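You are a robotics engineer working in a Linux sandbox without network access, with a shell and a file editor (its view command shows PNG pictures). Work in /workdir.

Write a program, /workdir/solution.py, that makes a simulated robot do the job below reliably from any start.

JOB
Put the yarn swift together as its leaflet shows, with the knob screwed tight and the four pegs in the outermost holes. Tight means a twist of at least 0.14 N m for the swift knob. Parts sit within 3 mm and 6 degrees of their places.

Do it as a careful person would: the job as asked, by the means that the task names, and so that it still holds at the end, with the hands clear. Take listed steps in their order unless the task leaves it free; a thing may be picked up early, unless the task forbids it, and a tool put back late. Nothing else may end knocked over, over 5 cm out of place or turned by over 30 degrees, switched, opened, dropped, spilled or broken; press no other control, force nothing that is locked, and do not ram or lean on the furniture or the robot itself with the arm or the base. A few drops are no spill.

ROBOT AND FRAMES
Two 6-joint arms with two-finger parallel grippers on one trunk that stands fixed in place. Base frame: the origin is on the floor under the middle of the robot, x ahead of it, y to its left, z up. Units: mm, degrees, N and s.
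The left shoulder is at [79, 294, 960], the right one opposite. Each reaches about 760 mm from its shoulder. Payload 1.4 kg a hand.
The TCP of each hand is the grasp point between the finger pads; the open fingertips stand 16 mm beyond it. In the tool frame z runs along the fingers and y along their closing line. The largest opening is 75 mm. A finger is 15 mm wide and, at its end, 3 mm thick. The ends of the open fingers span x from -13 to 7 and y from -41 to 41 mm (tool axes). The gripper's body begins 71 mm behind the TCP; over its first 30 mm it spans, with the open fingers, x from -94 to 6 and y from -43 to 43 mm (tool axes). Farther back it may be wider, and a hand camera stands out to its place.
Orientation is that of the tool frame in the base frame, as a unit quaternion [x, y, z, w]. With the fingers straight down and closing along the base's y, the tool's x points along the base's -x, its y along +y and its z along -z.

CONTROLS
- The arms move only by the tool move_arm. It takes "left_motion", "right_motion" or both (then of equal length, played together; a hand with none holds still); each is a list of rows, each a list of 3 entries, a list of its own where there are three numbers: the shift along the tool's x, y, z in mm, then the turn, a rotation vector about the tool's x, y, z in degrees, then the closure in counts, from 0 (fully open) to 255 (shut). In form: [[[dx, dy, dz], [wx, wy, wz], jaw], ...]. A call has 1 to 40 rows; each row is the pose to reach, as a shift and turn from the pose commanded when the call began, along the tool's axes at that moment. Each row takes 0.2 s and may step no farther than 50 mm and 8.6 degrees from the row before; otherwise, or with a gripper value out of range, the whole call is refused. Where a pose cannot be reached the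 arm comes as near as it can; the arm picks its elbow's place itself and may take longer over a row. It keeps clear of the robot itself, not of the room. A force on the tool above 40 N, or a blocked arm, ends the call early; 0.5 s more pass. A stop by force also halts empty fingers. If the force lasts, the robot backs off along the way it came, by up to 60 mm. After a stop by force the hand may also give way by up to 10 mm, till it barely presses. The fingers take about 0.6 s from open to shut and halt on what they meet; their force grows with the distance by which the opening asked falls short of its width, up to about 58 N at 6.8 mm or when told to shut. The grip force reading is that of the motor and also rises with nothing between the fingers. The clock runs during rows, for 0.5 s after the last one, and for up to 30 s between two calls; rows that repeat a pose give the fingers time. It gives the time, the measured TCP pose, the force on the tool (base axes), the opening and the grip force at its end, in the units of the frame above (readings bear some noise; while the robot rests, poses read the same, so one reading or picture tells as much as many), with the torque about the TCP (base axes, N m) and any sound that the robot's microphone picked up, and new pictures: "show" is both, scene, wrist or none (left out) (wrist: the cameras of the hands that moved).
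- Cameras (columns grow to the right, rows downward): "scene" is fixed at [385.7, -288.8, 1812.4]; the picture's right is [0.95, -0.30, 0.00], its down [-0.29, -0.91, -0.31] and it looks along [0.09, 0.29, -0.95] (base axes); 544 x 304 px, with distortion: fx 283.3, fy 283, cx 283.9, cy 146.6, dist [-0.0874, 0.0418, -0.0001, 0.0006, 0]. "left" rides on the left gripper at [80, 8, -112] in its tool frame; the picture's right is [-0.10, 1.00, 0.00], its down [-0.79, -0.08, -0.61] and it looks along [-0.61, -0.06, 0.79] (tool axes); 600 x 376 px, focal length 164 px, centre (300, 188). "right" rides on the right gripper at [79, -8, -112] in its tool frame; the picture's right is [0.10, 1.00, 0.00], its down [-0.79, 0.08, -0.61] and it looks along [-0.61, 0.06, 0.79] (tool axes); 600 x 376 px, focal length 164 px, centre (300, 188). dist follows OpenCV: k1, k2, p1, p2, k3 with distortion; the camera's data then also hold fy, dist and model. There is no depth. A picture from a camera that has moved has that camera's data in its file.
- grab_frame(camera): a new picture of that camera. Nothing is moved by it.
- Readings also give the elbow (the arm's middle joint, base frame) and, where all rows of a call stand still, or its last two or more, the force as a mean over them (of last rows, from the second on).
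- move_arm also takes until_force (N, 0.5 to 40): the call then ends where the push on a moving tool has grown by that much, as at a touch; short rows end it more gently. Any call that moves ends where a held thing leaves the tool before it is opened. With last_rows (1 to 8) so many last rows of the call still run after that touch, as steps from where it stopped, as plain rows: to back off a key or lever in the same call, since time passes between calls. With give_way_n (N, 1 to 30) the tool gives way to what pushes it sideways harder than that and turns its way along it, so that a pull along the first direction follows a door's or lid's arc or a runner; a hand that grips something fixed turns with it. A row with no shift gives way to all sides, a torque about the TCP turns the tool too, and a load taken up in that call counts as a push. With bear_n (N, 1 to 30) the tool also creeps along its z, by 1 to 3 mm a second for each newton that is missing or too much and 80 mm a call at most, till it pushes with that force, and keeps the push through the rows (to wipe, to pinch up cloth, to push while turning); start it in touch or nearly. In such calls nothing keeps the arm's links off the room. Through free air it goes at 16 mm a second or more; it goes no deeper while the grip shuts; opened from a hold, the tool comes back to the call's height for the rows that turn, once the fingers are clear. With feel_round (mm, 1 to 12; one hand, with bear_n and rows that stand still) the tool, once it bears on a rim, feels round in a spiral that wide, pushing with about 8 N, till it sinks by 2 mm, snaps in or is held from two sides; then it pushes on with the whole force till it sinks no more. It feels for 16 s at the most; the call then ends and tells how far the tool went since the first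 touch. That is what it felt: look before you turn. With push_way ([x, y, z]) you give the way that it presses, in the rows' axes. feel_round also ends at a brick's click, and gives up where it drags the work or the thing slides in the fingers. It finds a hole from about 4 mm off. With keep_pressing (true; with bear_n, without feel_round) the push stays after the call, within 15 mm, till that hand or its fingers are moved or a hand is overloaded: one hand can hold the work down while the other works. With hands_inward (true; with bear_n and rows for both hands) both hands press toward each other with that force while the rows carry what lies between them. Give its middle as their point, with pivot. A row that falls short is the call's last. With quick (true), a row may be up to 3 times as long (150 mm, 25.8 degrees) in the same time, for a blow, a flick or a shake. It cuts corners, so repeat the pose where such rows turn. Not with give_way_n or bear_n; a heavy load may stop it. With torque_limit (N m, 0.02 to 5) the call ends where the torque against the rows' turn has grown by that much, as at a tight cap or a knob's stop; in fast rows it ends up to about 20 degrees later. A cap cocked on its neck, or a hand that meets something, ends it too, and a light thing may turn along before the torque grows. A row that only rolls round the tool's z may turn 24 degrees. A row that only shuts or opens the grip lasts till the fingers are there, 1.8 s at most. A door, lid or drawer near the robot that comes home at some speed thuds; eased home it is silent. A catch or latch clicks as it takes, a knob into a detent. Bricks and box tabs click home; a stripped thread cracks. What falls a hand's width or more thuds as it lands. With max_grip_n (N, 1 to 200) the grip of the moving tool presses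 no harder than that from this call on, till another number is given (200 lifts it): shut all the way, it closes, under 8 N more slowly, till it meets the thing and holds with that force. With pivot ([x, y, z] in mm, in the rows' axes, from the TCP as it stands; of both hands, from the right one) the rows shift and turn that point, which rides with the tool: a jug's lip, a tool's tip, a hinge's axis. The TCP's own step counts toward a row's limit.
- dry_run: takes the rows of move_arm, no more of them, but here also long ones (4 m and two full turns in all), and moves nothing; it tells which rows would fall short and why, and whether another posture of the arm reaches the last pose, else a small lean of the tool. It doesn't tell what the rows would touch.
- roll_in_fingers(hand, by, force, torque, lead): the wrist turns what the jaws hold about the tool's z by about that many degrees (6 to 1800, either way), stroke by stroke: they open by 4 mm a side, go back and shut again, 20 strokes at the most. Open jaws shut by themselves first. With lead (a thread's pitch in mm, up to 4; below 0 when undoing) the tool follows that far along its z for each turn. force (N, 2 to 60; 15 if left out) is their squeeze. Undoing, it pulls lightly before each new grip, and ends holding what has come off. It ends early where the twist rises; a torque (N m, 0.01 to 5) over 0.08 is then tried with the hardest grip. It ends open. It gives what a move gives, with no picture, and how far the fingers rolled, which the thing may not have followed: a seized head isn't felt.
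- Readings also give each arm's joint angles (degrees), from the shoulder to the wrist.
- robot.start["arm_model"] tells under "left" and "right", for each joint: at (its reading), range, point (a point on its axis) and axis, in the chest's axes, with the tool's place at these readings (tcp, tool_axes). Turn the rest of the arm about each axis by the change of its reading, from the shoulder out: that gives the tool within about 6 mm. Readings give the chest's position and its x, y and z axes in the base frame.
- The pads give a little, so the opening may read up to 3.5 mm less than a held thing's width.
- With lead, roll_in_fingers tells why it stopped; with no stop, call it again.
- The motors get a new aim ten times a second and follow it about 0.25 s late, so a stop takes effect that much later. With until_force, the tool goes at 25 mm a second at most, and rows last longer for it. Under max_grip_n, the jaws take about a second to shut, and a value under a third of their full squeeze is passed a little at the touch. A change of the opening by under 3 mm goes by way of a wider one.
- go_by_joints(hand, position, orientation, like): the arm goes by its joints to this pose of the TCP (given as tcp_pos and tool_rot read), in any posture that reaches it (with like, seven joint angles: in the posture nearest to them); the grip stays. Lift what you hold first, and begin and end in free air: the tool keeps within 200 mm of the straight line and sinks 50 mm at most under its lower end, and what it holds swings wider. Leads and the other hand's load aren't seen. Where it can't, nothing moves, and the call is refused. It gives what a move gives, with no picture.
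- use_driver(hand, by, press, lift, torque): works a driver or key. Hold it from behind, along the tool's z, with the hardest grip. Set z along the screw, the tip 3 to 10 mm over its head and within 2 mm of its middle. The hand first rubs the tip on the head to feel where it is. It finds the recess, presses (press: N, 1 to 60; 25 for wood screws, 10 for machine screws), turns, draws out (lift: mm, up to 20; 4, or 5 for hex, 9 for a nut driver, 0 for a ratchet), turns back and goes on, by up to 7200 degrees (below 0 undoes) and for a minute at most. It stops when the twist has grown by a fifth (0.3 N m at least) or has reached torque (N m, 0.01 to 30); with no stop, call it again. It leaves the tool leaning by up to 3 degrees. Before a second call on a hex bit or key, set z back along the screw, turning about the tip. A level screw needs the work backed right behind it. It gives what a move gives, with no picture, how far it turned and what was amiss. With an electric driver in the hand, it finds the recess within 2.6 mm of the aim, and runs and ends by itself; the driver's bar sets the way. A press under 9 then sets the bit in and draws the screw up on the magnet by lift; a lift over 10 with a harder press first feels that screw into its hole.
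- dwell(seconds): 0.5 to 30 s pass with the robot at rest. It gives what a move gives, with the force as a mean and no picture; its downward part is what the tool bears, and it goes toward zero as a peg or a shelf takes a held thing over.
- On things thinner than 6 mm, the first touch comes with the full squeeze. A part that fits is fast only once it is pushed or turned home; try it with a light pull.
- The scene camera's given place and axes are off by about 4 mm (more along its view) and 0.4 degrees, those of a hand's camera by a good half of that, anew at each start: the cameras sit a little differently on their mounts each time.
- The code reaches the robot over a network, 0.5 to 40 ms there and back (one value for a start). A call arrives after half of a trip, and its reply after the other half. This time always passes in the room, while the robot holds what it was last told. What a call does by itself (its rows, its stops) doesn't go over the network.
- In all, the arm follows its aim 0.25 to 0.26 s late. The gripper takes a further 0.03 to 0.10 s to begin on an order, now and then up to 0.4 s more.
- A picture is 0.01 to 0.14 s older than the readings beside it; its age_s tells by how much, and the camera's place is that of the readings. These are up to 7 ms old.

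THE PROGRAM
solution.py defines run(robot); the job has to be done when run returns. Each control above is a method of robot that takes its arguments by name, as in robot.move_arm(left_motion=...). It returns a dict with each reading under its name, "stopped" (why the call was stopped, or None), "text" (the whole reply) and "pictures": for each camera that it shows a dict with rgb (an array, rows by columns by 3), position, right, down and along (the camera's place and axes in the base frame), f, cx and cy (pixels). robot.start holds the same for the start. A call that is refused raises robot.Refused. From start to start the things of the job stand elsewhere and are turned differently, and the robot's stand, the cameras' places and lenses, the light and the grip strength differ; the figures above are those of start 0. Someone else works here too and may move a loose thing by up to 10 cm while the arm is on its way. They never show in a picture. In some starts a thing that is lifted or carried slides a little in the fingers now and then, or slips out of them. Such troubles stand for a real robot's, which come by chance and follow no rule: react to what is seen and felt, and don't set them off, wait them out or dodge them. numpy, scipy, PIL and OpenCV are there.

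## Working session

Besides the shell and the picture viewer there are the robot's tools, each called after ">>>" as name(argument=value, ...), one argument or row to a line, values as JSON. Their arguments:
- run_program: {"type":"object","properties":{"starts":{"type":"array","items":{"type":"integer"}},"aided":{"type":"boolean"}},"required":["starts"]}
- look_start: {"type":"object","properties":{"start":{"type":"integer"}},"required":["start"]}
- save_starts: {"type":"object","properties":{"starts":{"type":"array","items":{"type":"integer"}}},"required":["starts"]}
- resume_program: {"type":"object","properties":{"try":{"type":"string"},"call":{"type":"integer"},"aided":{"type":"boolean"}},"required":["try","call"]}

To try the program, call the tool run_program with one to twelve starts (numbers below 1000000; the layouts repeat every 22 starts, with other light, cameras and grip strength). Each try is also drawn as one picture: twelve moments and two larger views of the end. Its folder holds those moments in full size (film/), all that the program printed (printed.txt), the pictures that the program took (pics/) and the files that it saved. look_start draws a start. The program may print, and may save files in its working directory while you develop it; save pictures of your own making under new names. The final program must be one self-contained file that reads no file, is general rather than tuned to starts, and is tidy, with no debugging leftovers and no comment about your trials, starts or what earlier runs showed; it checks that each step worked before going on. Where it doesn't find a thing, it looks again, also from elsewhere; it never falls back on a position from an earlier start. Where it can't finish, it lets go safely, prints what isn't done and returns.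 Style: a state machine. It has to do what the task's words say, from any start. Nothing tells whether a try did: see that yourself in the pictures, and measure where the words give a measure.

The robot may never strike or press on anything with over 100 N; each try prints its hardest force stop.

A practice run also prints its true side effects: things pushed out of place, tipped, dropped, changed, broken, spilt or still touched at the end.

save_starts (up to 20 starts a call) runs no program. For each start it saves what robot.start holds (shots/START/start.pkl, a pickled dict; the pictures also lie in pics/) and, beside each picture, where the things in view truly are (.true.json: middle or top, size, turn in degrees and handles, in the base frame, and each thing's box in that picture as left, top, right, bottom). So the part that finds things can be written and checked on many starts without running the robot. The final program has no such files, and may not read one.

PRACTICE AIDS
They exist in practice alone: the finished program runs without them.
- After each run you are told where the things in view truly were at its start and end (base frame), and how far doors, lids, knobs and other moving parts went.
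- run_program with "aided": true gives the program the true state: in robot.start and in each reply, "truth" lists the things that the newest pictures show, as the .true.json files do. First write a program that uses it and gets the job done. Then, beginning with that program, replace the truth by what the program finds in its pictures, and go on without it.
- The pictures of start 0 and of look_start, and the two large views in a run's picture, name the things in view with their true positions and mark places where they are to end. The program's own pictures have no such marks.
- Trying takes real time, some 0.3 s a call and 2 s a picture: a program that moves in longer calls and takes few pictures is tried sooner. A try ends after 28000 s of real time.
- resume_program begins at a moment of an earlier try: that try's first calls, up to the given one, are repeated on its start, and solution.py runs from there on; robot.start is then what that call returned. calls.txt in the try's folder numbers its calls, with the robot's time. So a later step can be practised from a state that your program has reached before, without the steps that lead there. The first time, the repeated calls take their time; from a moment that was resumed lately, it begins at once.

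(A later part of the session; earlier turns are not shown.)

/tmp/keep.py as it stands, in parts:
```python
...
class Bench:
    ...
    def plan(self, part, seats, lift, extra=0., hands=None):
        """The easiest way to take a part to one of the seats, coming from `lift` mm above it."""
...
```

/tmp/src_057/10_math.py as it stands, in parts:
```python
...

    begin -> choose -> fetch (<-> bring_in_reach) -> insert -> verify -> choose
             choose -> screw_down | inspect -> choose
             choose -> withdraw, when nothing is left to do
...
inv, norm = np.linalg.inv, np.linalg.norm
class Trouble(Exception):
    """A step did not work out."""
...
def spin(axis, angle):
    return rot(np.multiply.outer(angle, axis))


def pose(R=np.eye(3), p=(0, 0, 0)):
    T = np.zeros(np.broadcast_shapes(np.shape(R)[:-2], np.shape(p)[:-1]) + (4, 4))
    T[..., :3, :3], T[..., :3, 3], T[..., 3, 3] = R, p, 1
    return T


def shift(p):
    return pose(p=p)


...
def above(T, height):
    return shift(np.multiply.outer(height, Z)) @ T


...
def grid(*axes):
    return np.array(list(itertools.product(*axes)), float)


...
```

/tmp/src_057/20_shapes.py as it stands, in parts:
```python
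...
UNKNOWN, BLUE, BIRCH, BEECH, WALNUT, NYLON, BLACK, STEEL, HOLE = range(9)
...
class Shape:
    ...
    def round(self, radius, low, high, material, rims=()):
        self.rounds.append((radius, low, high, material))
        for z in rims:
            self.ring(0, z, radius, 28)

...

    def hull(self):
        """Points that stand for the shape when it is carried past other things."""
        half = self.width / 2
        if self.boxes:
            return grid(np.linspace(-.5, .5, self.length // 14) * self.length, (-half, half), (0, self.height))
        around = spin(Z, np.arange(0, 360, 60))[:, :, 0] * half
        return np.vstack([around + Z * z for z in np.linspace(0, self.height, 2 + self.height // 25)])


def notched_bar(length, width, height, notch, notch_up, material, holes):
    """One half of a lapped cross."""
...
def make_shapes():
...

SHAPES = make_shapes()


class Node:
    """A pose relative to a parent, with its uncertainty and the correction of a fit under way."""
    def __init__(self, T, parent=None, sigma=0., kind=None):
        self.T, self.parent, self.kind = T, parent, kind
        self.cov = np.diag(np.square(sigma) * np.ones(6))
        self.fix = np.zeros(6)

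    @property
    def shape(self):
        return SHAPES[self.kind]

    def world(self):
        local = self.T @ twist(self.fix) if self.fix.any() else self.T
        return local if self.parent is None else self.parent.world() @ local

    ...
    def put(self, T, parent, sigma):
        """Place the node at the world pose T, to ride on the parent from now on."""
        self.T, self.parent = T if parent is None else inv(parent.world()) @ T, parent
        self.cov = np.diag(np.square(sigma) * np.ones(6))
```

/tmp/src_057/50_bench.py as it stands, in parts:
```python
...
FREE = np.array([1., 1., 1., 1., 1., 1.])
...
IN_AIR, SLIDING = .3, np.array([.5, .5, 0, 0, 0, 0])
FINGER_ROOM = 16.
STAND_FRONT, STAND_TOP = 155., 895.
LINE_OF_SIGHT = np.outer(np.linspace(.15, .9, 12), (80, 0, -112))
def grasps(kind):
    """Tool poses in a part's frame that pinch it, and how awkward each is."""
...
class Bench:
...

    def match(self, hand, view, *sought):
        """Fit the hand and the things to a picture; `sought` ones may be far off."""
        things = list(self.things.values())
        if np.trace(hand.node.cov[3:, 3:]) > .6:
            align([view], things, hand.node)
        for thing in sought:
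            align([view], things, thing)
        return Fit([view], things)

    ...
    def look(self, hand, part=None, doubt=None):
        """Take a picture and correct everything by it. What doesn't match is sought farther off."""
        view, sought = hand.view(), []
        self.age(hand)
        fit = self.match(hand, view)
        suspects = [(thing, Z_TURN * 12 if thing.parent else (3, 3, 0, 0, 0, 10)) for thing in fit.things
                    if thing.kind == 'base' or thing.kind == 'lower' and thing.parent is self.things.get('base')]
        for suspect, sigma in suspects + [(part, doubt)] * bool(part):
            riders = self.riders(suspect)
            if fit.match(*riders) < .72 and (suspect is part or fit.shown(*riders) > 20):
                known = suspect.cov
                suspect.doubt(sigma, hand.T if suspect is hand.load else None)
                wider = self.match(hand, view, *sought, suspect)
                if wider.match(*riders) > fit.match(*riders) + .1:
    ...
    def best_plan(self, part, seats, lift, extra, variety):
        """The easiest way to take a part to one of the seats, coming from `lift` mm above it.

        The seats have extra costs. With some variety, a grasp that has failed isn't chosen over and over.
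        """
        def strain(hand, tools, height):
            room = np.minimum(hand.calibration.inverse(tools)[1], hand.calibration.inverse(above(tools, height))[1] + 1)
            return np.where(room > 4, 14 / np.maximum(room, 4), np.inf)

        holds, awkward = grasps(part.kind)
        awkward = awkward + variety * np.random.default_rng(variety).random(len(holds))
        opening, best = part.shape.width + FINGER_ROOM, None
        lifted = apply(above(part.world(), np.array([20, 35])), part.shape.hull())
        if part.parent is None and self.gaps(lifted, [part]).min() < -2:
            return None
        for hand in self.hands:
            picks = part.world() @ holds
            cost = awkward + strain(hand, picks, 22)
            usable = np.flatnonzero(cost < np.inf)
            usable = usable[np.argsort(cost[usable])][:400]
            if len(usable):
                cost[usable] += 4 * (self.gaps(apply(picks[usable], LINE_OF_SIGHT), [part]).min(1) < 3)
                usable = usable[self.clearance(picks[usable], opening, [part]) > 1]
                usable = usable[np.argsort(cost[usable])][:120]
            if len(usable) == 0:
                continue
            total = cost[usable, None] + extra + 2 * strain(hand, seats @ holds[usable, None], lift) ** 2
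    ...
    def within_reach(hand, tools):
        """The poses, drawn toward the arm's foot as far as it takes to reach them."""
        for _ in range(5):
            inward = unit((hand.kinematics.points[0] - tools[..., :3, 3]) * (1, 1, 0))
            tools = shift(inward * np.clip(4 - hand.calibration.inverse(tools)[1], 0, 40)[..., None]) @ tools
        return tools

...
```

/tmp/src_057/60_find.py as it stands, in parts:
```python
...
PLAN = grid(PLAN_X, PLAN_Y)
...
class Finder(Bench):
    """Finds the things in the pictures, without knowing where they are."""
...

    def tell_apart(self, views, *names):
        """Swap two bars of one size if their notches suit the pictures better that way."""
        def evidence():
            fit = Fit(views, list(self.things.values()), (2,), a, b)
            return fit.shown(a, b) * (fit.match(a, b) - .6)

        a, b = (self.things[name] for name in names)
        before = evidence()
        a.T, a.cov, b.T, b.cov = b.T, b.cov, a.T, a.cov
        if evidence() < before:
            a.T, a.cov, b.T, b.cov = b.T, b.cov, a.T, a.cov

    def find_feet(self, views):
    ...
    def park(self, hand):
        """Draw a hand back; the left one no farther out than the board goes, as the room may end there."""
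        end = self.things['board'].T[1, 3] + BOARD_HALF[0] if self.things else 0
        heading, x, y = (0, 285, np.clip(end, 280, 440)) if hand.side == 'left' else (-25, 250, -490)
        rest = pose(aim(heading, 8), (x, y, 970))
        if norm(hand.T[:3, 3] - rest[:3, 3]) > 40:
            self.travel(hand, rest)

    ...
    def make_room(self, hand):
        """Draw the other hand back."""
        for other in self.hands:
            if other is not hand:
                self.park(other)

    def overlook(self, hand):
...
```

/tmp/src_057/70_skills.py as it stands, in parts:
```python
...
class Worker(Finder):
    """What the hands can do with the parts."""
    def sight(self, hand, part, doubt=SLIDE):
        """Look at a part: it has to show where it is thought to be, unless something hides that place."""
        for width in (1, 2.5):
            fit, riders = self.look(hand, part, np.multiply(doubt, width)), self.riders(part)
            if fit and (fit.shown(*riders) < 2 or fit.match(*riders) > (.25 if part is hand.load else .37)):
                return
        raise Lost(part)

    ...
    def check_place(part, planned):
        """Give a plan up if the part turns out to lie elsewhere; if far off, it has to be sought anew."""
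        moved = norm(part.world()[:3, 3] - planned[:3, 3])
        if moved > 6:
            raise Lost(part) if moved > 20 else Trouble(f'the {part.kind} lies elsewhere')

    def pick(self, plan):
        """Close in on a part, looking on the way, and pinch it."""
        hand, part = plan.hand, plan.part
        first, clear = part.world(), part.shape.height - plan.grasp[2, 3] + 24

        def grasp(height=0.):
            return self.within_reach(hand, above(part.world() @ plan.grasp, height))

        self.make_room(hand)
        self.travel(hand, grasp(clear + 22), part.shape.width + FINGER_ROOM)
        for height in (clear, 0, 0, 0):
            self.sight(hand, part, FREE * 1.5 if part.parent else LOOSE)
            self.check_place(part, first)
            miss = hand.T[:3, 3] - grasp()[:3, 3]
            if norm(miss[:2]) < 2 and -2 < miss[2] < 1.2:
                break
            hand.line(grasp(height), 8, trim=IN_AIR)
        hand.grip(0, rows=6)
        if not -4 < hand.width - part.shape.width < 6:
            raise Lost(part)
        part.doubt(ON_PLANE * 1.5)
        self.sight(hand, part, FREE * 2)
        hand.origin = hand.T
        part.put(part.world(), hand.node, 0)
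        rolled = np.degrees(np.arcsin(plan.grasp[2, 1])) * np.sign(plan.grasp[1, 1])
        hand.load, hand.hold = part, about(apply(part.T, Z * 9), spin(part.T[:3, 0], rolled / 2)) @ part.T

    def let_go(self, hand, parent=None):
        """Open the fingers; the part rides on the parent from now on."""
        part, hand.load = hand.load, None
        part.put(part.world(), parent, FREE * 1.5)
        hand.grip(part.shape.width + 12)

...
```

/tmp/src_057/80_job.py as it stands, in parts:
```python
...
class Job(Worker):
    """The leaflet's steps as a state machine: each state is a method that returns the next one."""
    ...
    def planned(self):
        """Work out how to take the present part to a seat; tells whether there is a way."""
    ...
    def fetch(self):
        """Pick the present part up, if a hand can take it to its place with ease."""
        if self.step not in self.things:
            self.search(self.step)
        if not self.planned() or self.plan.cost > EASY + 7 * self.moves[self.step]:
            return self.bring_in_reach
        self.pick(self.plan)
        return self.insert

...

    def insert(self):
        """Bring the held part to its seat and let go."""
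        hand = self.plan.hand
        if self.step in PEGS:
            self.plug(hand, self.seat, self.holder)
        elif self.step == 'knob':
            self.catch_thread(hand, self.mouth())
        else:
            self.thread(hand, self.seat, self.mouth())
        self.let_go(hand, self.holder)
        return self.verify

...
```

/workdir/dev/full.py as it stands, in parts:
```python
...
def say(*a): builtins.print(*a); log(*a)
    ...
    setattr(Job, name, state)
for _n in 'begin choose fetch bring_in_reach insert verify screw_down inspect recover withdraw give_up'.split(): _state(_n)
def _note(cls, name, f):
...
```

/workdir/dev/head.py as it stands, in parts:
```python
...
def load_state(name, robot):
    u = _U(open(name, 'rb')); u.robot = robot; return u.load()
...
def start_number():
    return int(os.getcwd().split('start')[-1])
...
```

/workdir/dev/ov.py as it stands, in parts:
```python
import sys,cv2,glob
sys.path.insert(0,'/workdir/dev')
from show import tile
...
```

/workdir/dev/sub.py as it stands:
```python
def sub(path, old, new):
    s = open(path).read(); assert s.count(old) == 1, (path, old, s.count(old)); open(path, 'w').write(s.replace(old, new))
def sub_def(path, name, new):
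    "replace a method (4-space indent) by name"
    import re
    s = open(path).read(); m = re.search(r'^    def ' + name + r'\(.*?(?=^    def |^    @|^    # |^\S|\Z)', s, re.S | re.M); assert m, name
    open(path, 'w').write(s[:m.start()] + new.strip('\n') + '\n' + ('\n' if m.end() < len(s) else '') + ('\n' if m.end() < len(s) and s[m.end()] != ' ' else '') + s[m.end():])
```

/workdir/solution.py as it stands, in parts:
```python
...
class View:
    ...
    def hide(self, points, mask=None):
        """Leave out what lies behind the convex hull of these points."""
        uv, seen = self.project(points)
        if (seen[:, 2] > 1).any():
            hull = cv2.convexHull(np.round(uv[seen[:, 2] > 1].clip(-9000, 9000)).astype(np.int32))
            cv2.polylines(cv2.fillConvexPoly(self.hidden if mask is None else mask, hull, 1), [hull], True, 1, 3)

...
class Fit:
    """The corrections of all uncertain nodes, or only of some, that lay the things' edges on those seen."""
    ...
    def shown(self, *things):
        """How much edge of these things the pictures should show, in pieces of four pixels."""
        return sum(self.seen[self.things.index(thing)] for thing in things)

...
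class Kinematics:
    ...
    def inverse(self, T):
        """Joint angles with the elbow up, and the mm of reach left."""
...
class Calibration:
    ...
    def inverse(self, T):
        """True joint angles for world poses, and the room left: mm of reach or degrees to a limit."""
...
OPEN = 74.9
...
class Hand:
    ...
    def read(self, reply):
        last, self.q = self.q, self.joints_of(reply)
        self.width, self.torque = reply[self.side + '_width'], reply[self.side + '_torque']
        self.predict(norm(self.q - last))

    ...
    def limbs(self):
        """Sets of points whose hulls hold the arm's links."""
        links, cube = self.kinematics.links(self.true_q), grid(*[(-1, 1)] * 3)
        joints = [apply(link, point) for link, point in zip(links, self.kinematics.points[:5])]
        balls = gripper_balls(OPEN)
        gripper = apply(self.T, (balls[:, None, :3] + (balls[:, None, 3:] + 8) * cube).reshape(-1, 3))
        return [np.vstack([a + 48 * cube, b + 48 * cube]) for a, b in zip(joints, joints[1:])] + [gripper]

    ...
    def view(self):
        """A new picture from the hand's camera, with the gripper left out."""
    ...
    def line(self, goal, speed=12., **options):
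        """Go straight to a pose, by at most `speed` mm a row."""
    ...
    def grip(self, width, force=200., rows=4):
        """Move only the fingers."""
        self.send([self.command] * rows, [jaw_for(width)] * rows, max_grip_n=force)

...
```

View /workdir/v/s.png

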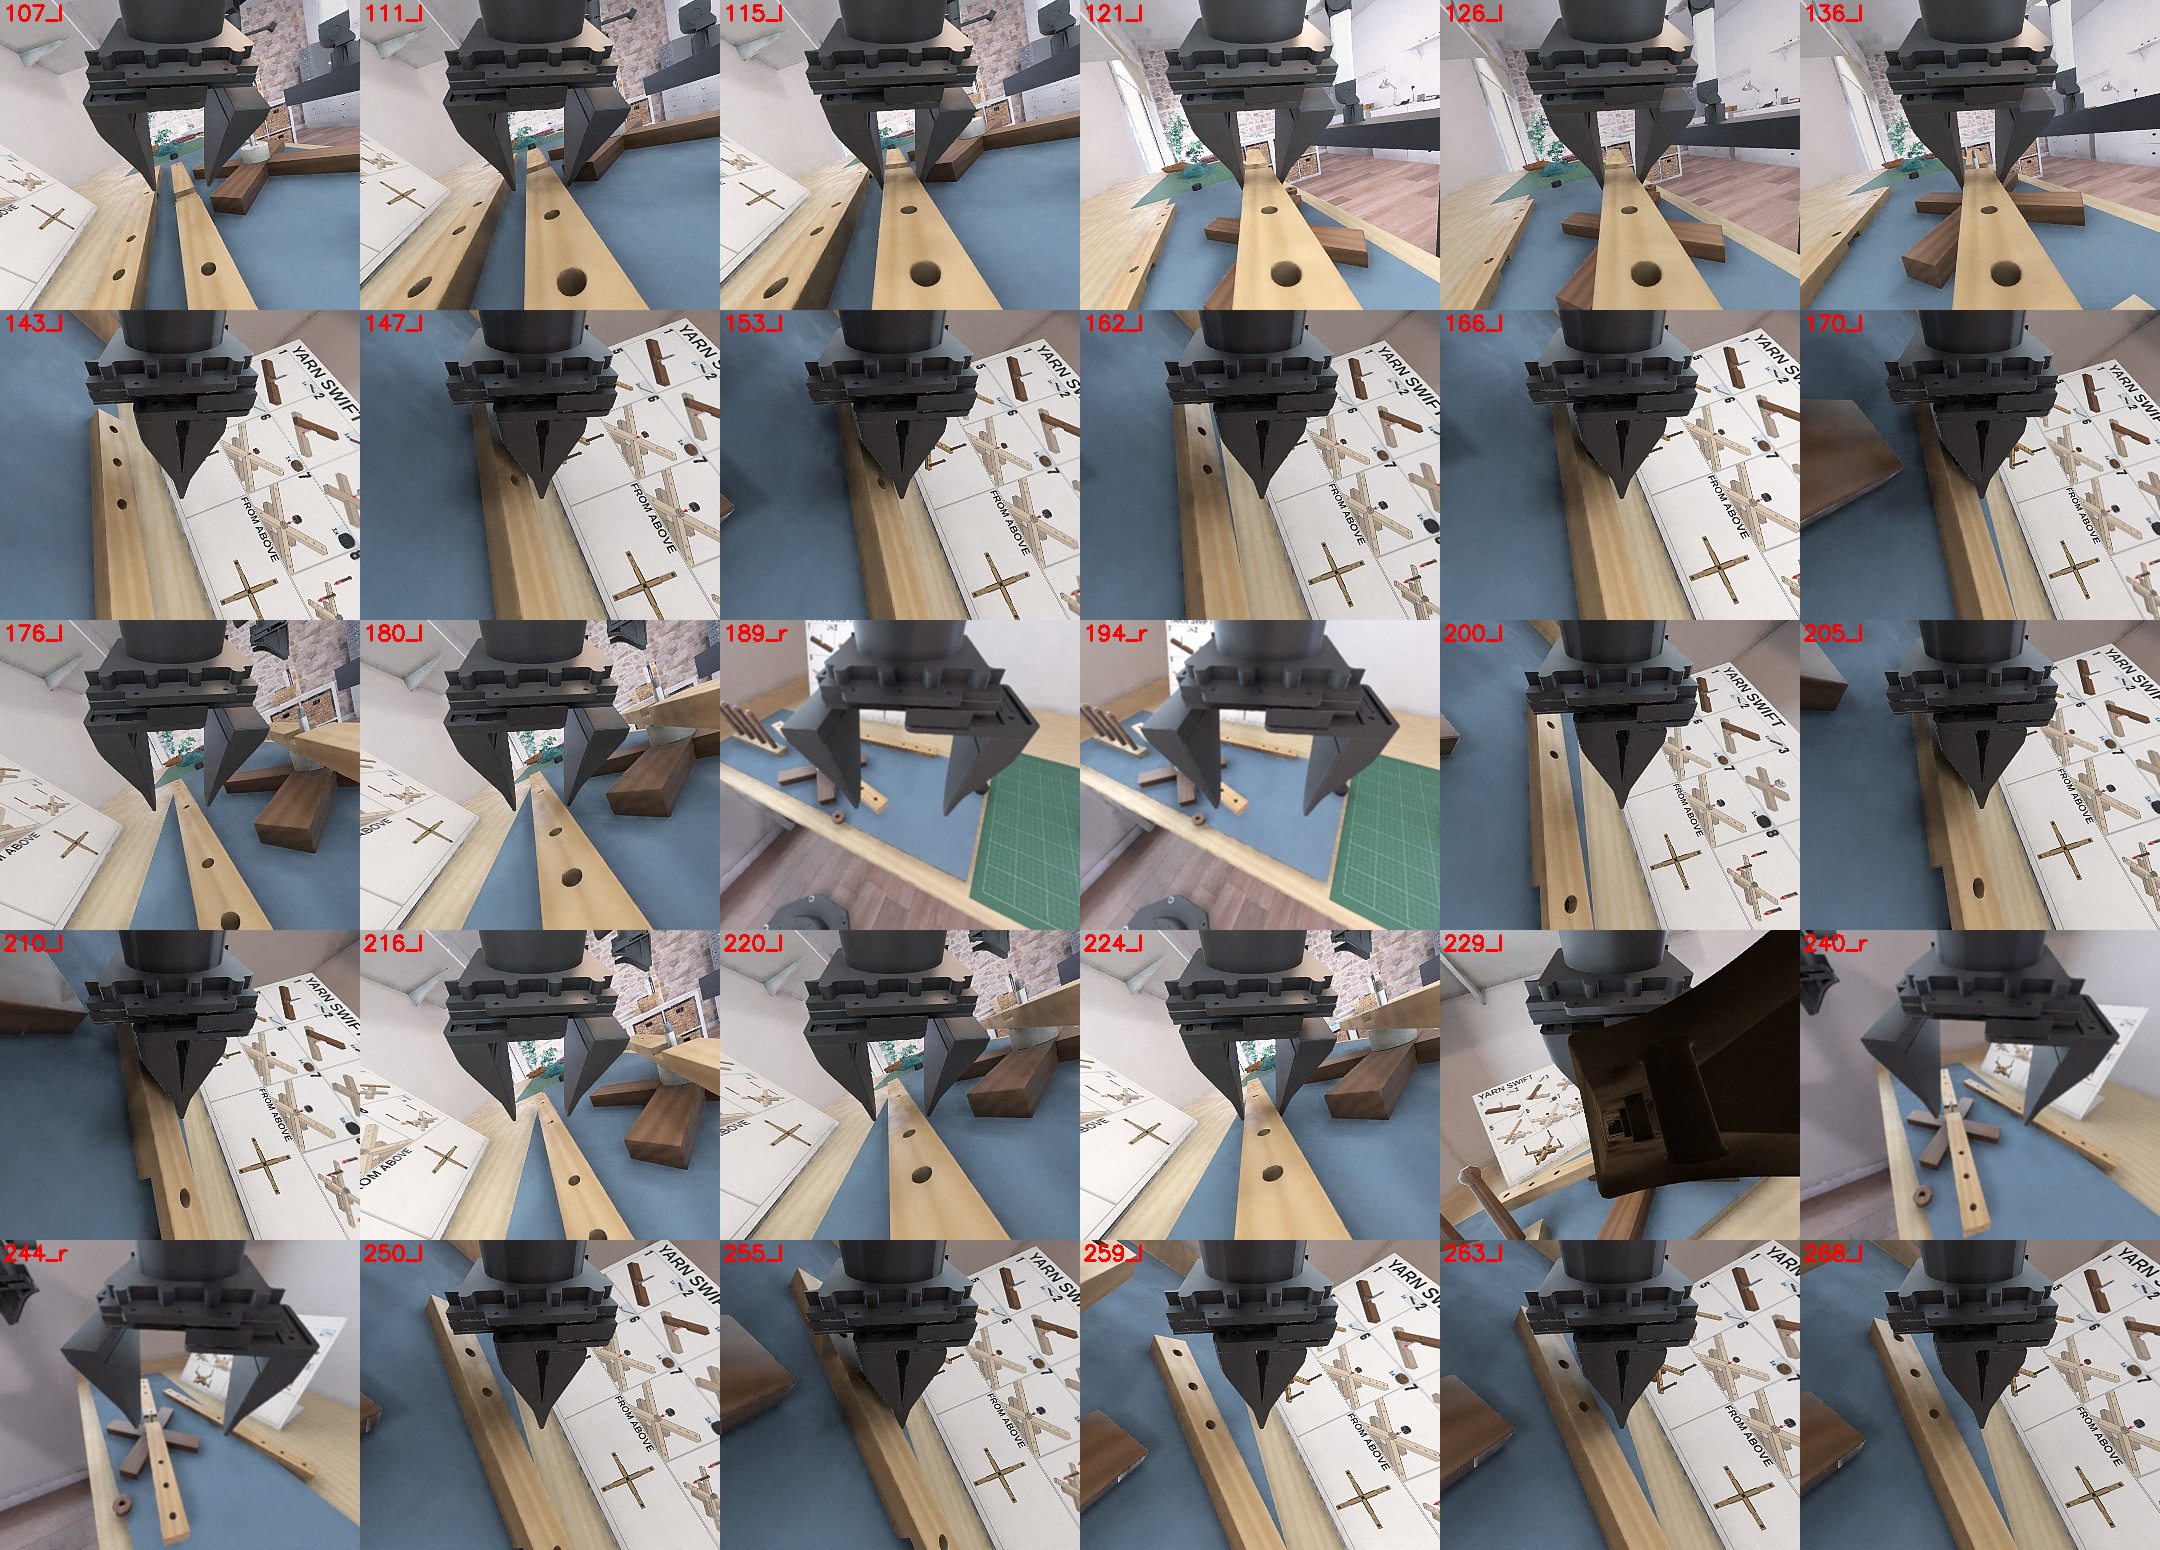

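```bash
cd /workdir && cat dev/sub.py && cat > /tmp/e1.py <<'EOF'
import sys; sys.path.insert(0,'/workdir/dev')
from sub import *
sub('20_shapes.py', '''SHAPES = make_shapes()
''', '''SHAPES = make_shapes()
OVERTURNED = dict(lower=SHAPES['upper'], upper=SHAPES['lower'],
                  foot=notched_bar(220, 36, 20, 36.7, True, WALNUT, [(0, 4.4)]))
''')
sub('20_shapes.py', '''    def hull(self):
''', '''    def underside(self):
        """The pose that stands on the shape's upper face, looking down."""
        return pose(spin(X, 180), Z * self.height)

    def hull(self):
''')
sub('20_shapes.py', '''        self.fix = np.zeros(6)

    @property
    def shape(self):
        return SHAPES[self.kind]
''', '''        self.fix, self.overturned = np.zeros(6), False

    @property
    def shape(self):
        return (OVERTURNED if self.overturned else SHAPES)[self.kind]
''')
sub('50_bench.py', '''    def match(self, hand, view, *sought):''', '''    def other(self, hand):
        return self.hands[hand is self.hands[0]]

    def match(self, hand, view, *sought):''')
sub('50_bench.py', '''        view, sought = hand.view(), []
''', '''        view, sought = hand.view(), []
        for points in self.other(hand).limbs() if self.other(hand).load else ():
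            view.hide(points)
''')
sub('50_bench.py', '''        The seats have extra costs. With some variety, a grasp that has failed isn't chosen over and over.
''', '''        The seats have extra costs. With some variety, a grasp that has failed isn't chosen over and over.
        A bar that one hand holds out is taken by the other, from its far face.
''')
sub('50_bench.py', '''        for hand in self.hands:
            picks = part.world() @ holds
            cost = awkward + strain(hand, picks, 22)
''', '''        for hand in (hand for hand in self.hands if hand.load is None):
            giver = self.other(hand)
            picks = part.world() @ (part.shape.underside() @ holds if giver.load else holds)
            cost = awkward + strain(hand, picks, 22)
            if giver.load:
                cost[norm((picks - giver.T)[:, :3, 3], axis=1) < 60] = np.inf
''')
sub('60_find.py', '''        for other in self.hands:
            if other is not hand:
                self.park(other)
''', '''        self.park(self.other(hand))
''')
sub('60_find.py', '''    def tell_apart(self, views, *names):
        """Swap two bars of one size if their notches suit the pictures better that way."""
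        def evidence():
            fit = Fit(views, list(self.things.values()), (2,), a, b)
            return fit.shown(a, b) * (fit.match(a, b) - .6)

        a, b = (self.things[name] for name in names)
        before = evidence()
        a.T, a.cov, b.T, b.cov = b.T, b.cov, a.T, a.cov
        if evidence() < before:
            a.T, a.cov, b.T, b.cov = b.T, b.cov, a.T, a.cov
''', '''    def evidence(self, views, *parts):
        """How much the pictures speak for these parts as they are thought to lie."""
        fit = Fit(views, list(self.things.values()), (2,), *parts)
        return fit.shown(*parts) * (fit.match(*parts) - .6)

    def tell_apart(self, views, *names):
        """Swap two bars of one size if their notches suit the pictures better that way."""
        a, b = (self.things[name] for name in names)
        before = self.evidence(views, a, b)
        a.T, a.cov, b.T, b.cov = b.T, b.cov, a.T, a.cov
        if self.evidence(views, a, b) < before:
            a.T, a.cov, b.T, b.cov = b.T, b.cov, a.T, a.cov

    def tell_side(self, views, bar):
        """See by its notch whether a bar has landed upside down."""
        bar.overturned = False
        before = self.evidence(views, bar)
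        bar.overturned = True
        bar.overturned = self.evidence(views, bar) > before
''')
sub('70_skills.py', '''    def pick(self, plan):
        """Close in on a part, looking on the way, and pinch it."""
        hand, part = plan.hand, plan.part
''', '''    def pick(self, plan, fallen):
        """Close in on a part, looking on the way, and pinch it; a bar that may have fallen can lie either way up."""
        hand, part, views = plan.hand, plan.part, []
''')
sub('70_skills.py', '''            self.check_place(part, first)
            miss =''', '''            self.check_place(part, first)
            views.append(self.view)
            miss =''')
sub('70_skills.py', '''        hand.grip(0, rows=6)
        if not -4''', '''        if fallen and part.kind in OVERTURNED:
            self.tell_side(views, part)
        hand.grip(0, rows=6)
        if not -4''')
sub('70_skills.py', '''    def let_go(self, hand, parent=None):''', '''    def hold_out(self, hand):
        """Hold a bar on its side over the board, where the other hand has most ways to get at its far face."""
        bar, (holds, awkward) = hand.load, grasps(hand.load.kind)
        x, y, yaw, roll = grid(range(380, 501, 40), range(-120, 121, 60), range(0, 360, 15), (-90, 90)).T
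        poses = pose(spin(Z, yaw) @ spin(X, roll), np.c_[x, y, np.full(len(x), 940)])
        poses = poses[(hand.calibration.inverse(poses @ shift(np.outer((0, 60), Z))[:, None] @ inv(bar.T))[1] > 16).all(0)]
        takes = poses[:, None] @ shift(np.outer((0, -90), Z))[:, None, None] @ bar.shape.underside() @ holds[awkward < 2]
        ways = (self.other(hand).calibration.inverse(takes)[1] > 16).all(0).sum(1)
        if not ways.any():
            raise Trouble(f'the hands cannot pass the {bar.kind} over')
        self.travel(hand, poses[ways.argmax()] @ inv(bar.T))
        self.look(hand)

    def take_over(self, plan):
        """Pinch a bar that the other hand holds out, and draw that hand back."""
        hand, giver, bar = plan.hand, self.other(plan.hand), plan.part

        def grasp(away):
            return bar.world() @ bar.shape.underside() @ above(plan.grasp, away)

        self.travel(hand, self.within_reach(hand, grasp(90)), OPEN)
        try:
            for away in (45, 20, 0, 0):
                self.sight(hand, bar, FREE * 2)
                hand.line(grasp(away), 8, trim=IN_AIR)
            hand.grip(0, rows=6)
            if abs(hand.width - bar.shape.width) > 5:
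                raise Trouble(f'the fingers did not meet the {bar.kind}')
        except Trouble:
            hand.grip(OPEN)
            hand.line(self.within_reach(hand, grasp(60)))
            raise
        back, lay = bar.world() @ above(inv(bar.T), 60), giver.origin @ bar.T
        bar.put(bar.world() @ bar.shape.underside(), hand.node, 0)
        bar.overturned, giver.load, hand.load, hand.hold, hand.origin = False, None, bar, bar.T, lay @ inv(bar.T)
        giver.grip(OPEN)
        giver.line(back)
        self.park(giver)

    def let_go(self, hand, parent=None):''')
sub('80_job.py', '''        self.pick(self.plan)
''', '''        self.pick(self.plan, self.failures[self.step] > 0)
''')
sub('80_job.py', '''    def insert(self):
        """Bring the held part to its seat and let go."""
        hand = self.plan.hand
''', '''    def turn_over(self):
        """Right a bar that is held upside down, by passing it to the other hand."""
        self.hold_out(next(hand for hand in self.hands if hand.load))
        if not self.planned():
            raise Trouble(f'the other hand cannot take the {self.step} to its place')
        self.take_over(self.plan)
        return self.insert

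    def insert(self):
        """Bring the held part to its seat and let go."""
        if self.things[self.step].overturned:
            return self.turn_over
        hand = self.plan.hand
''')
sub('10_math.py', '''    begin -> choose -> fetch (<-> bring_in_reach) -> insert -> verify -> choose
''', '''    begin -> choose -> fetch (<-> bring_in_reach) -> insert (<-> turn_over) -> verify -> choose
''')
EOF
python /tmp/e1.py && dev/mk dev/head.py && cp solution.py /tmp/s_head.py && cat > /tmp/t1.py <<'EOF'
import time
exec(open('/tmp/s_head.py').read())
Node.overturned=False
class R: pass
for run,n in (('056_start85',None),('056_start90',None),('056_start96',None)):
  import glob
  for f in sorted(glob.glob(f'/workdir/runs/{run}/state_*.pkl'),key=lambda f:int(f.split('_')[-1][:-4]))[:9]:
    b=load_state(f,R())
    h=[h for h in b.hands if h.load]
    if not h or h[0].load.kind not in OVERTURNED: continue
    h=h[0]; t=time.time(); G=inv(h.load.T)
    def travel(hand,goal,width=None):
        hand.node.T=goal; print('  goal',goal[:3,3].round(0),'z',goal[:3,2].round(2),'q',hand.calibration.inverse(goal)[0].round(0), 'bar', hand.load.world()[:3,3].round(0), hand.load.world()[:3,0].round(2))
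    b.travel=travel; b.look=lambda h:None
    print(run,h.side,h.load.kind,G[:3,3].round(0),G[:3,2].round(2))
    try:
        b.hold_out(h); ok=b.planned(); p=b.plan
        if ok:
            T=p.part.world()@p.part.shape.underside()@p.grasp
            print('  plan',p.hand.side,round(p.cost,1),p.grasp[:3,3].round(0),p.grasp[:3,2].round(2),p.hand.calibration.inverse(T)[0].round(0),round(time.time()-t,1))
        else: print('  NO PLAN')
    except Trouble as e: print('  ',e)
print(h.kinematics.limits)
EOF
python /tmp/t1.py
```

```text
def sub(path, old, new):
    s = open(path).read(); assert s.count(old) == 1, (path, old, s.count(old)); open(path, 'w').write(s.replace(old, new))
def sub_def(path, name, new):
    "replace a method (4-space indent) by name"
    import re
    s = open(path).read(); m = re.search(r'^    def ' + name + r'\(.*?(?=^    def |^    @|^    # |^\S|\Z)', s, re.S | re.M); assert m, name
    open(path, 'w').write(s[:m.start()] + new.strip('\n') + '\n' + ('\n' if m.end() < len(s) else '') + ('\n' if m.end() < len(s) and s[m.end()] != ' ' else '') + s[m.end():])
Traceback (most recent call last):
  File "/tmp/e1.py", line 3, in <module>
    sub('20_shapes.py', '''SHAPES = make_shapes()
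    ~~~^^^^^^^^^^^^^^^^^^^^^^^^^^^^^^^^^^^^^^^^^^
    ''', '''SHAPES = make_shapes()
    ^^^^^^^^^^^^^^^^^^^^^^^^^^^^^^
    OVERTURNED = dict(lower=SHAPES['upper'], upper=SHAPES['lower'],
    ^^^^^^^^^^^^^^^^^^^^^^^^^^^^^^^^^^^^^^^^^^^^^^^^^^^^^^^^^^^^^^^
                      foot=notched_bar(220, 36, 20, 36.7, True, WALNUT, [(0, 4.4)]))
                      ^^^^^^^^^^^^^^^^^^^^^^^^^^^^^^^^^^^^^^^^^^^^^^^^^^^^^^^^^^^^^^
    ''')
    ^^^^
  File "/workdir/dev/sub.py", line 2, in sub
    s = open(path).read(); assert s.count(old) == 1, (path, old, s.count(old)); open(path, 'w').write(s.replace(old, new))
        ~~~~^^^^^^
FileNotFoundError: [Errno 2] No such file or directory: '20_shapes.py'
Traceback (most recent call last):
  File "/tmp/t1.py", line 12, in <module>
    b = load_state(f'{d}/state_{n}.pkl', R())
        ^^^^^^^^^^
NameError: name 'load_state' is not defined
```

```bash
cd /workdir/src && python /tmp/e1.py; cd /workdir && dev/mk dev/head.py && cp solution.py /tmp/s_head.py && cat > /tmp/t1.py <<'EOF'
import time
exec(open('/tmp/s_head.py').read())
Node.overturned=False
class R: pass
for run,n in (('056_start85',None),('056_start90',None),('056_start96',None)):
  import glob
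  for f in sorted(glob.glob(f'/workdir/runs/{run}/state_*.pkl'),key=lambda f:int(f.split('_')[-1][:-4]))[:9]:
    b=load_state(f,R())
    h=[h for h in b.hands if h.load]
    if not h or h[0].load.kind not in OVERTURNED: continue
    h=h[0]; t=time.time(); G=inv(h.load.T)
    def travel(hand,goal,width=None):
        hand.node.T=goal; print('  goal',goal[:3,3].round(0),'z',goal[:3,2].round(2),'q',hand.calibration.inverse(goal)[0].round(0), 'bar', hand.load.world()[:3,3].round(0), hand.load.world()[:3,0].round(2))
    b.travel=travel; b.look=lambda h:None
    print(run,h.side,h.load.kind,G[:3,3].round(0),G[:3,2].round(2))
    try:
        b.hold_out(h); ok=b.planned(); p=b.plan
        if ok:
            T=p.part.world()@p.part.shape.underside()@p.grasp
            print('  plan',p.hand.side,round(p.cost,1),p.grasp[:3,3].round(0),p.grasp[:3,2].round(2),p.hand.calibration.inverse(T)[0].round(0),round(time.time()-t,1))
        else: print('  NO PLAN')
    except Trouble as e: print('  ',e)
print(h.kinematics.limits)
EOF
python /tmp/t1.py
```

```text
056_start85 right foot [-35.   0.  21.] [ 0.34 -0.   -0.94]
  goal [ 465. -141.  940.] z [ 0.34  0.94 -0.  ] q [ -1.  41. 124. -72.  19.  89.] bar [ 500. -120.  940.] [ 1. -0. -0.]
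  NO PLAN
056_start85 right lower [23. -1. 22.] [-0.64  0.08 -0.76]
  goal [ 483. -147.  941.] z [ 0.43  0.9  -0.08] q [ -1.  36. 123. -57.  25.  76.] bar [ 500. -120.  940.] [-0.97 -0.26  0.  ]
  plan left 3.4 [-38.  -0.  21.] [ 0.5   0.05 -0.86] [ 26.  66.  76. -68.  11. -76.] 1.2
056_start85 right upper [-28.  -1.  20.] [-0.64  0.08 -0.76]
  goal [ 532. -132.  941.] z [ 0.42  0.9  -0.08] q [  1.  43. 108. -50.  26.  77.] bar [ 500. -120.  940.] [-0.97 -0.26  0.  ]
  plan left 1.3 [38. -0. 19.] [-0.5   0.   -0.87] [ 41.  45. 115. -70.  86.  90.] 1.2
056_start90 right foot [37.  0. 20.] [-0.34  0.   -0.94]
  goal [463. -80. 940.] z [ 0.34  0.94 -0.  ] q [  8.  41. 124. -73.  28.  89.] bar [500. -60. 940.] [-1.  0. -0.]
  NO PLAN
056_start90 right lower [52. -3. 26.] [-0.64  0.2  -0.74]
  goal [ 457. -158.  943.] z [ 0.43  0.88 -0.2 ] q [ -3.  24. 127. -34.  26.  56.] bar [ 500. -120.  940.] [-0.97 -0.26 -0.  ]
  plan left 5.6 [-15.   0.  20.] [-0.64 -0.04 -0.76] [ 39.  45. 109. -62.  95.  89.] 1.2
056_start90 right upper [84. -0. 18.] [-0.64  0.04 -0.76]
  goal [ 424. -159.  940.] z [ 0.42  0.9  -0.04] q [ -4.  31. 139. -73.  21.  82.] bar [ 500. -120.  940.] [-0.97 -0.26 -0.  ]
  plan left 1.7 [-38.  -0.  19.] [ 0.5   0.   -0.87] [ 26.  62.  78. -51.  11. -89.] 0.5
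056_start96 right foot [-35.   0.  19.] [ 0.5   0.   -0.86]
  goal [471. -88. 940.] z [0.26 0.96 0.  ] q [  5.  44. 117. -72.  21.  91.] bar [500. -60. 940.] [0.97 0.26 0.  ]
  plan left 1.3 [37. -0. 19.] [-0.34  0.   -0.94] [ 22.  54.  95. -60.  17. -89.] 0.3
056_start96 left lower [18. -0. 19.] [ 0.5   0.08 -0.86]
  goal [518. 139. 940.] z [ 0.5  -0.86 -0.08] q [ -0.  40. 117. -57.  30.  80.] bar [500. 120. 940.] [ 1. -0. -0.]
  plan right 2.3 [-38.   0.  21.] [ 0.5  -0.05 -0.86] [ 35.  45. 110. -62.  65.  88.] 1.2
056_start96 left upper [-53.  -2.  24.] [ 0.64  0.13 -0.75]
  goal [455. 156. 942.] z [ 0.43 -0.9  -0.13] q [ -4.  29. 128. -48.  23.  67.] bar [500. 120. 940.] [ 0.97 -0.26 -0.  ]
  plan right 1.6 [37. -0. 19.] [-0.34  0.   -0.94] [ 28.  58.  87. -55.  23. -89.] 0.9
Traceback (most recent call last):
  File "/tmp/t1.py", line 23, in <module>
    print(h.kinematics.limits)
          ^^^^^^^^^^^^
AttributeError: 'list' object has no attribute 'kinematics'
```

```bash
cd /workdir/src && cat > /tmp/e2.py <<'EOF'
import sys; sys.path.insert(0,'/workdir/dev')
from sub import *
sub_def('70_skills.py','hold_out','''
    def hold_out(self, hand):
        """Hold a bar on its side over the board, where the other hand has most ways to get at its far face."""
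        bar, own, (holds, awkward) = hand.load, inv(hand.load.T), grasps(hand.load.kind)
        holds = holds[(awkward < 2.5) & (abs(holds[:, 0, 3] - own[0, 3]) > HANDS_APART)]
        x, y, yaw, roll = grid((400, 450, 500), (-100, -50, 0, 50, 100), range(0, 360, 10), (-90, 90)).T
        poses = pose(spin(Z, yaw) @ spin(X, roll), np.c_[x, y, np.full(len(x), 940)])
        poses = poses[(hand.calibration.inverse(poses[:, None] @ above(own, np.array([0, 60])))[1] > 16).all(1)]
        takes = poses[:, None, None] @ bar.shape.underside() @ above(holds[:, None], np.array([0, 90]))
        ways = (self.other(hand).calibration.inverse(takes)[1] > 16).all(2).sum(1)
        if not ways.any():
            raise Trouble(f'the hands cannot pass the {bar.kind} over')
        self.travel(hand, poses[ways.argmax()] @ own)
        self.look(hand)
''')
sub('50_bench.py','''                cost[norm((picks - giver.T)[:, :3, 3], axis=1) < 60] = np.inf
''','''                cost[abs(holds[:, 0, 3] - inv(part.T)[0, 3]) < HANDS_APART] = np.inf
''')
sub('50_bench.py','FINGER_ROOM = 16.\n','FINGER_ROOM, HANDS_APART = 16., 50.\n')
EOF
python /tmp/e2.py; cd /workdir && dev/mk dev/head.py && cp solution.py /tmp/s_head.py && sed -i 's/^print(h.kin.*/print(b.hands[0].kinematics.limits.T)/; s/(.056_start96.,None))/("056_start96",None),("056_start89",None),("056_start87",None))/' /tmp/t1.py && python /tmp/t1.py
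```

```text
056_start85 right foot [-35.   0.  21.] [ 0.34 -0.   -0.94]
  goal [ 465. -121.  940.] z [ 0.34  0.94 -0.  ] q [  2.  41. 123. -73.  22.  89.] bar [ 500. -100.  940.] [ 1. -0. -0.]
  NO PLAN
056_start85 right lower [23. -1. 22.] [-0.64  0.08 -0.76]
  goal [ 481. -126.  941.] z [ 0.5   0.86 -0.08] q [  2.  35. 127. -63.  33.  79.] bar [ 500. -100.  940.] [-0.98 -0.17  0.  ]
  plan left 3.4 [-29.   1.  21.] [-0.64 -0.08 -0.76] [ 34.  44. 108. -57.  84.  86.] 0.9
056_start85 right upper [-28.  -1.  20.] [-0.64  0.08 -0.76]
  goal [ 524. -124.  941.] z [ 0.77  0.64 -0.08] q [  7.  34. 129. -67.  57.  83.] bar [ 500. -100.  940.] [-0.98  0.17  0.  ]
  plan left 1.2 [38. -0. 19.] [-0.5   0.   -0.87] [ 29.  48. 108. -66.  49.  90.] 0.9
056_start90 right foot [37.  0. 20.] [-0.34  0.   -0.94]
  goal [ 463. -120.  940.] z [ 0.34  0.94 -0.  ] q [  2.  40. 125. -73.  22.  89.] bar [ 500. -100.  940.] [-1.  0. -0.]
  NO PLAN
056_start90 right lower [52. -3. 26.] [-0.64  0.2  -0.74]
  goal [ 454. -134.  943.] z [ 0.5   0.84 -0.2 ] q [  2.  22. 133. -44.  34.  63.] bar [ 500. -100.  940.] [-0.98 -0.17 -0.  ]
  plan left 5.6 [-15.   0.  20.] [-0.64 -0.04 -0.76] [ 35.  44. 111. -63.  86.  88.] 1.1
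056_start90 right upper [84. -0. 18.] [-0.64  0.04 -0.76]
  goal [428. -95. 940.] z [ 0.34  0.94 -0.04] q [  6.  34. 134. -72.  26.  83.] bar [500. -50. 940.] [-0.94 -0.34 -0.  ]
  plan left 2.0 [-49.  -0.  19.] [ 0.34  0.   -0.94] [ 20.  51. 101. -62.  20. -90.] 0.6
056_start96 right foot [-35.   0.  19.] [ 0.5   0.   -0.86]
  goal [ 469. -125.  940.] z [0.35 0.94 0.  ] q [  0.  42. 122. -75.  21.  91.] bar [ 500. -100.  940.] [0.98 0.17 0.  ]
  plan left 1.4 [37. -0. 19.] [-0.34  0.   -0.94] [ 26.  59.  84. -54.  16. -88.] 0.3
056_start96 left lower [18. -0. 19.] [ 0.5   0.08 -0.86]
  goal [515. 121. 940.] z [ 0.64 -0.76 -0.08] q [  4.  36. 125. -64.  44.  83.] bar [500. 100. 940.] [ 0.98  0.17 -0.  ]
  plan right 2.3 [-38.   0.  21.] [ 0.5  -0.05 -0.86] [ 29.  46. 107. -60.  50.  87.] 0.7
056_start96 left upper [-53.  -2.  24.] [ 0.64  0.13 -0.75]
  goal [459. 140. 942.] z [ 0.35 -0.93 -0.13] q [ -1.  32. 123. -43.  21.  65.] bar [500. 100. 940.] [ 0.94 -0.34 -0.  ]
  plan right 1.5 [37. -0. 19.] [-0.34  0.   -0.94] [ 27.  54.  95. -59.  27. -89.] 1.0
056_start89 right foot [35. -0. 18.] [-0.34 -0.   -0.94]
  goal [468. -24. 940.] z [0.17 0.99 0.  ] q [ 14.  47. 111. -67.  24.  90.] bar [500.  -0. 940.] [-0.98 -0.17 -0.  ]
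  NO PLAN
056_start89 right lower [23. -0. 19.] [-0.5   0.04 -0.87]
  goal [ 480. -123.  940.] z [ 0.34  0.94 -0.04] q [  1.  41. 119. -63.  22.  83.] bar [ 500. -100.  940.] [-0.98 -0.17 -0.  ]
  plan left 9.2 [-29.   0.  20.] [-0.64 -0.04 -0.76] [ 34.  46. 107. -61.  84.  88.] 0.6
056_start89 right upper [-30.   0.  19.] [-0.5   0.05 -0.87]
  goal [ 526. -124.  940.] z [ 0.64  0.77 -0.05] q [  3.  39. 122. -67.  43.  87.] bar [ 500. -100.  940.] [-0.98  0.17  0.  ]
  plan left 1.7 [38. -0. 19.] [-0.5   0.   -0.87] [ 30.  48. 107. -66.  49.  90.] 0.6
056_start87 right foot [37.  0. 19.] [-0.34 -0.   -0.94]
  goal [ 463. -119.  940.] z [0.34 0.94 0.  ] q [  2.  41. 124. -75.  22.  91.] bar [ 500. -100.  940.] [-1.  0.  0.]
  plan left 2.0 [-33.  -0.  19.] [-0.17  0.   -0.98] [ 25.  64.  74. -48.  35.  90.] 0.3
056_start87 left lower [15. -1. 20.] [ 0.65  0.08 -0.76]
  goal [512. 122. 941.] z [ 0.77 -0.63 -0.08] q [  6.  32. 133. -70.  57.  84.] bar [500. 100. 940.] [0.98 0.17 0.  ]
  plan right 1.0 [-37.  -0.  19.] [ 0.34  0.   -0.94] [ 28.  53.  98. -61.  38.  91.] 0.7
056_start87 right upper [39.  0. 18.] [-0.64  0.04 -0.77]
  goal [ 465. -125.  940.] z [ 0.5   0.87 -0.04] q [  2.  36. 131. -71.  32.  84.] bar [ 500. -100.  940.] [-0.98 -0.17  0.  ]
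  plan left 1.1 [-30.  -0.  19.] [-0.5   0.   -0.87] [ 31.  51. 102. -63.  71.  90.] 0.7
[[-148.  -88.    2.  -88.    2. -118.]
 [ 173.  118.  175.   88.  178.  118.]]
```

```bash
cd /workdir && sed -i 's/np.full(len(x), 940)/np.full(len(x), 975)/' src/70_skills.py && sed -i "s/bring_in_reach insert verify/bring_in_reach turn_over insert verify/" dev/full.py && cat > dev/xflip.py <<'EOF'
TRIES = 5
Node.overturned = False
_ch = Job.choose
def choose(self):
    if 'upper' in self.done: say('UPPER DONE', dict(self.failures)); raise SystemExit
    return _ch(self)
Job.choose = choose
FLIPPED = set()
_ins = Job.insert
def insert(self):
    if start_number() > 108 and self.step in ('lower', 'upper') and self.step not in FLIPPED:
        FLIPPED.add(self.step); self.turn_over(); self.things[self.step].overturned = True
    return _ins(self)
Job.insert = insert
_pk = Worker.pick
def pick(self, plan, fallen): return _pk(self, plan, True)
Worker.pick = pick
_ts = Finder.tell_side
def tell_side(self, views, bar):
    ev = []
    for v in views:
        bar.overturned = False; a = self.evidence([v], bar); bar.overturned = True; ev.append(round(float(a - self.evidence([v], bar)), 1))
    _ts(self, views, bar); say(self.robot.n, 'SIDE', bar.kind, bar.overturned, ev)
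Finder.tell_side = tell_side
EOF
dev/mk dev/head.py dev/full.py dev/xflip.py
```

```text
(no output)
```

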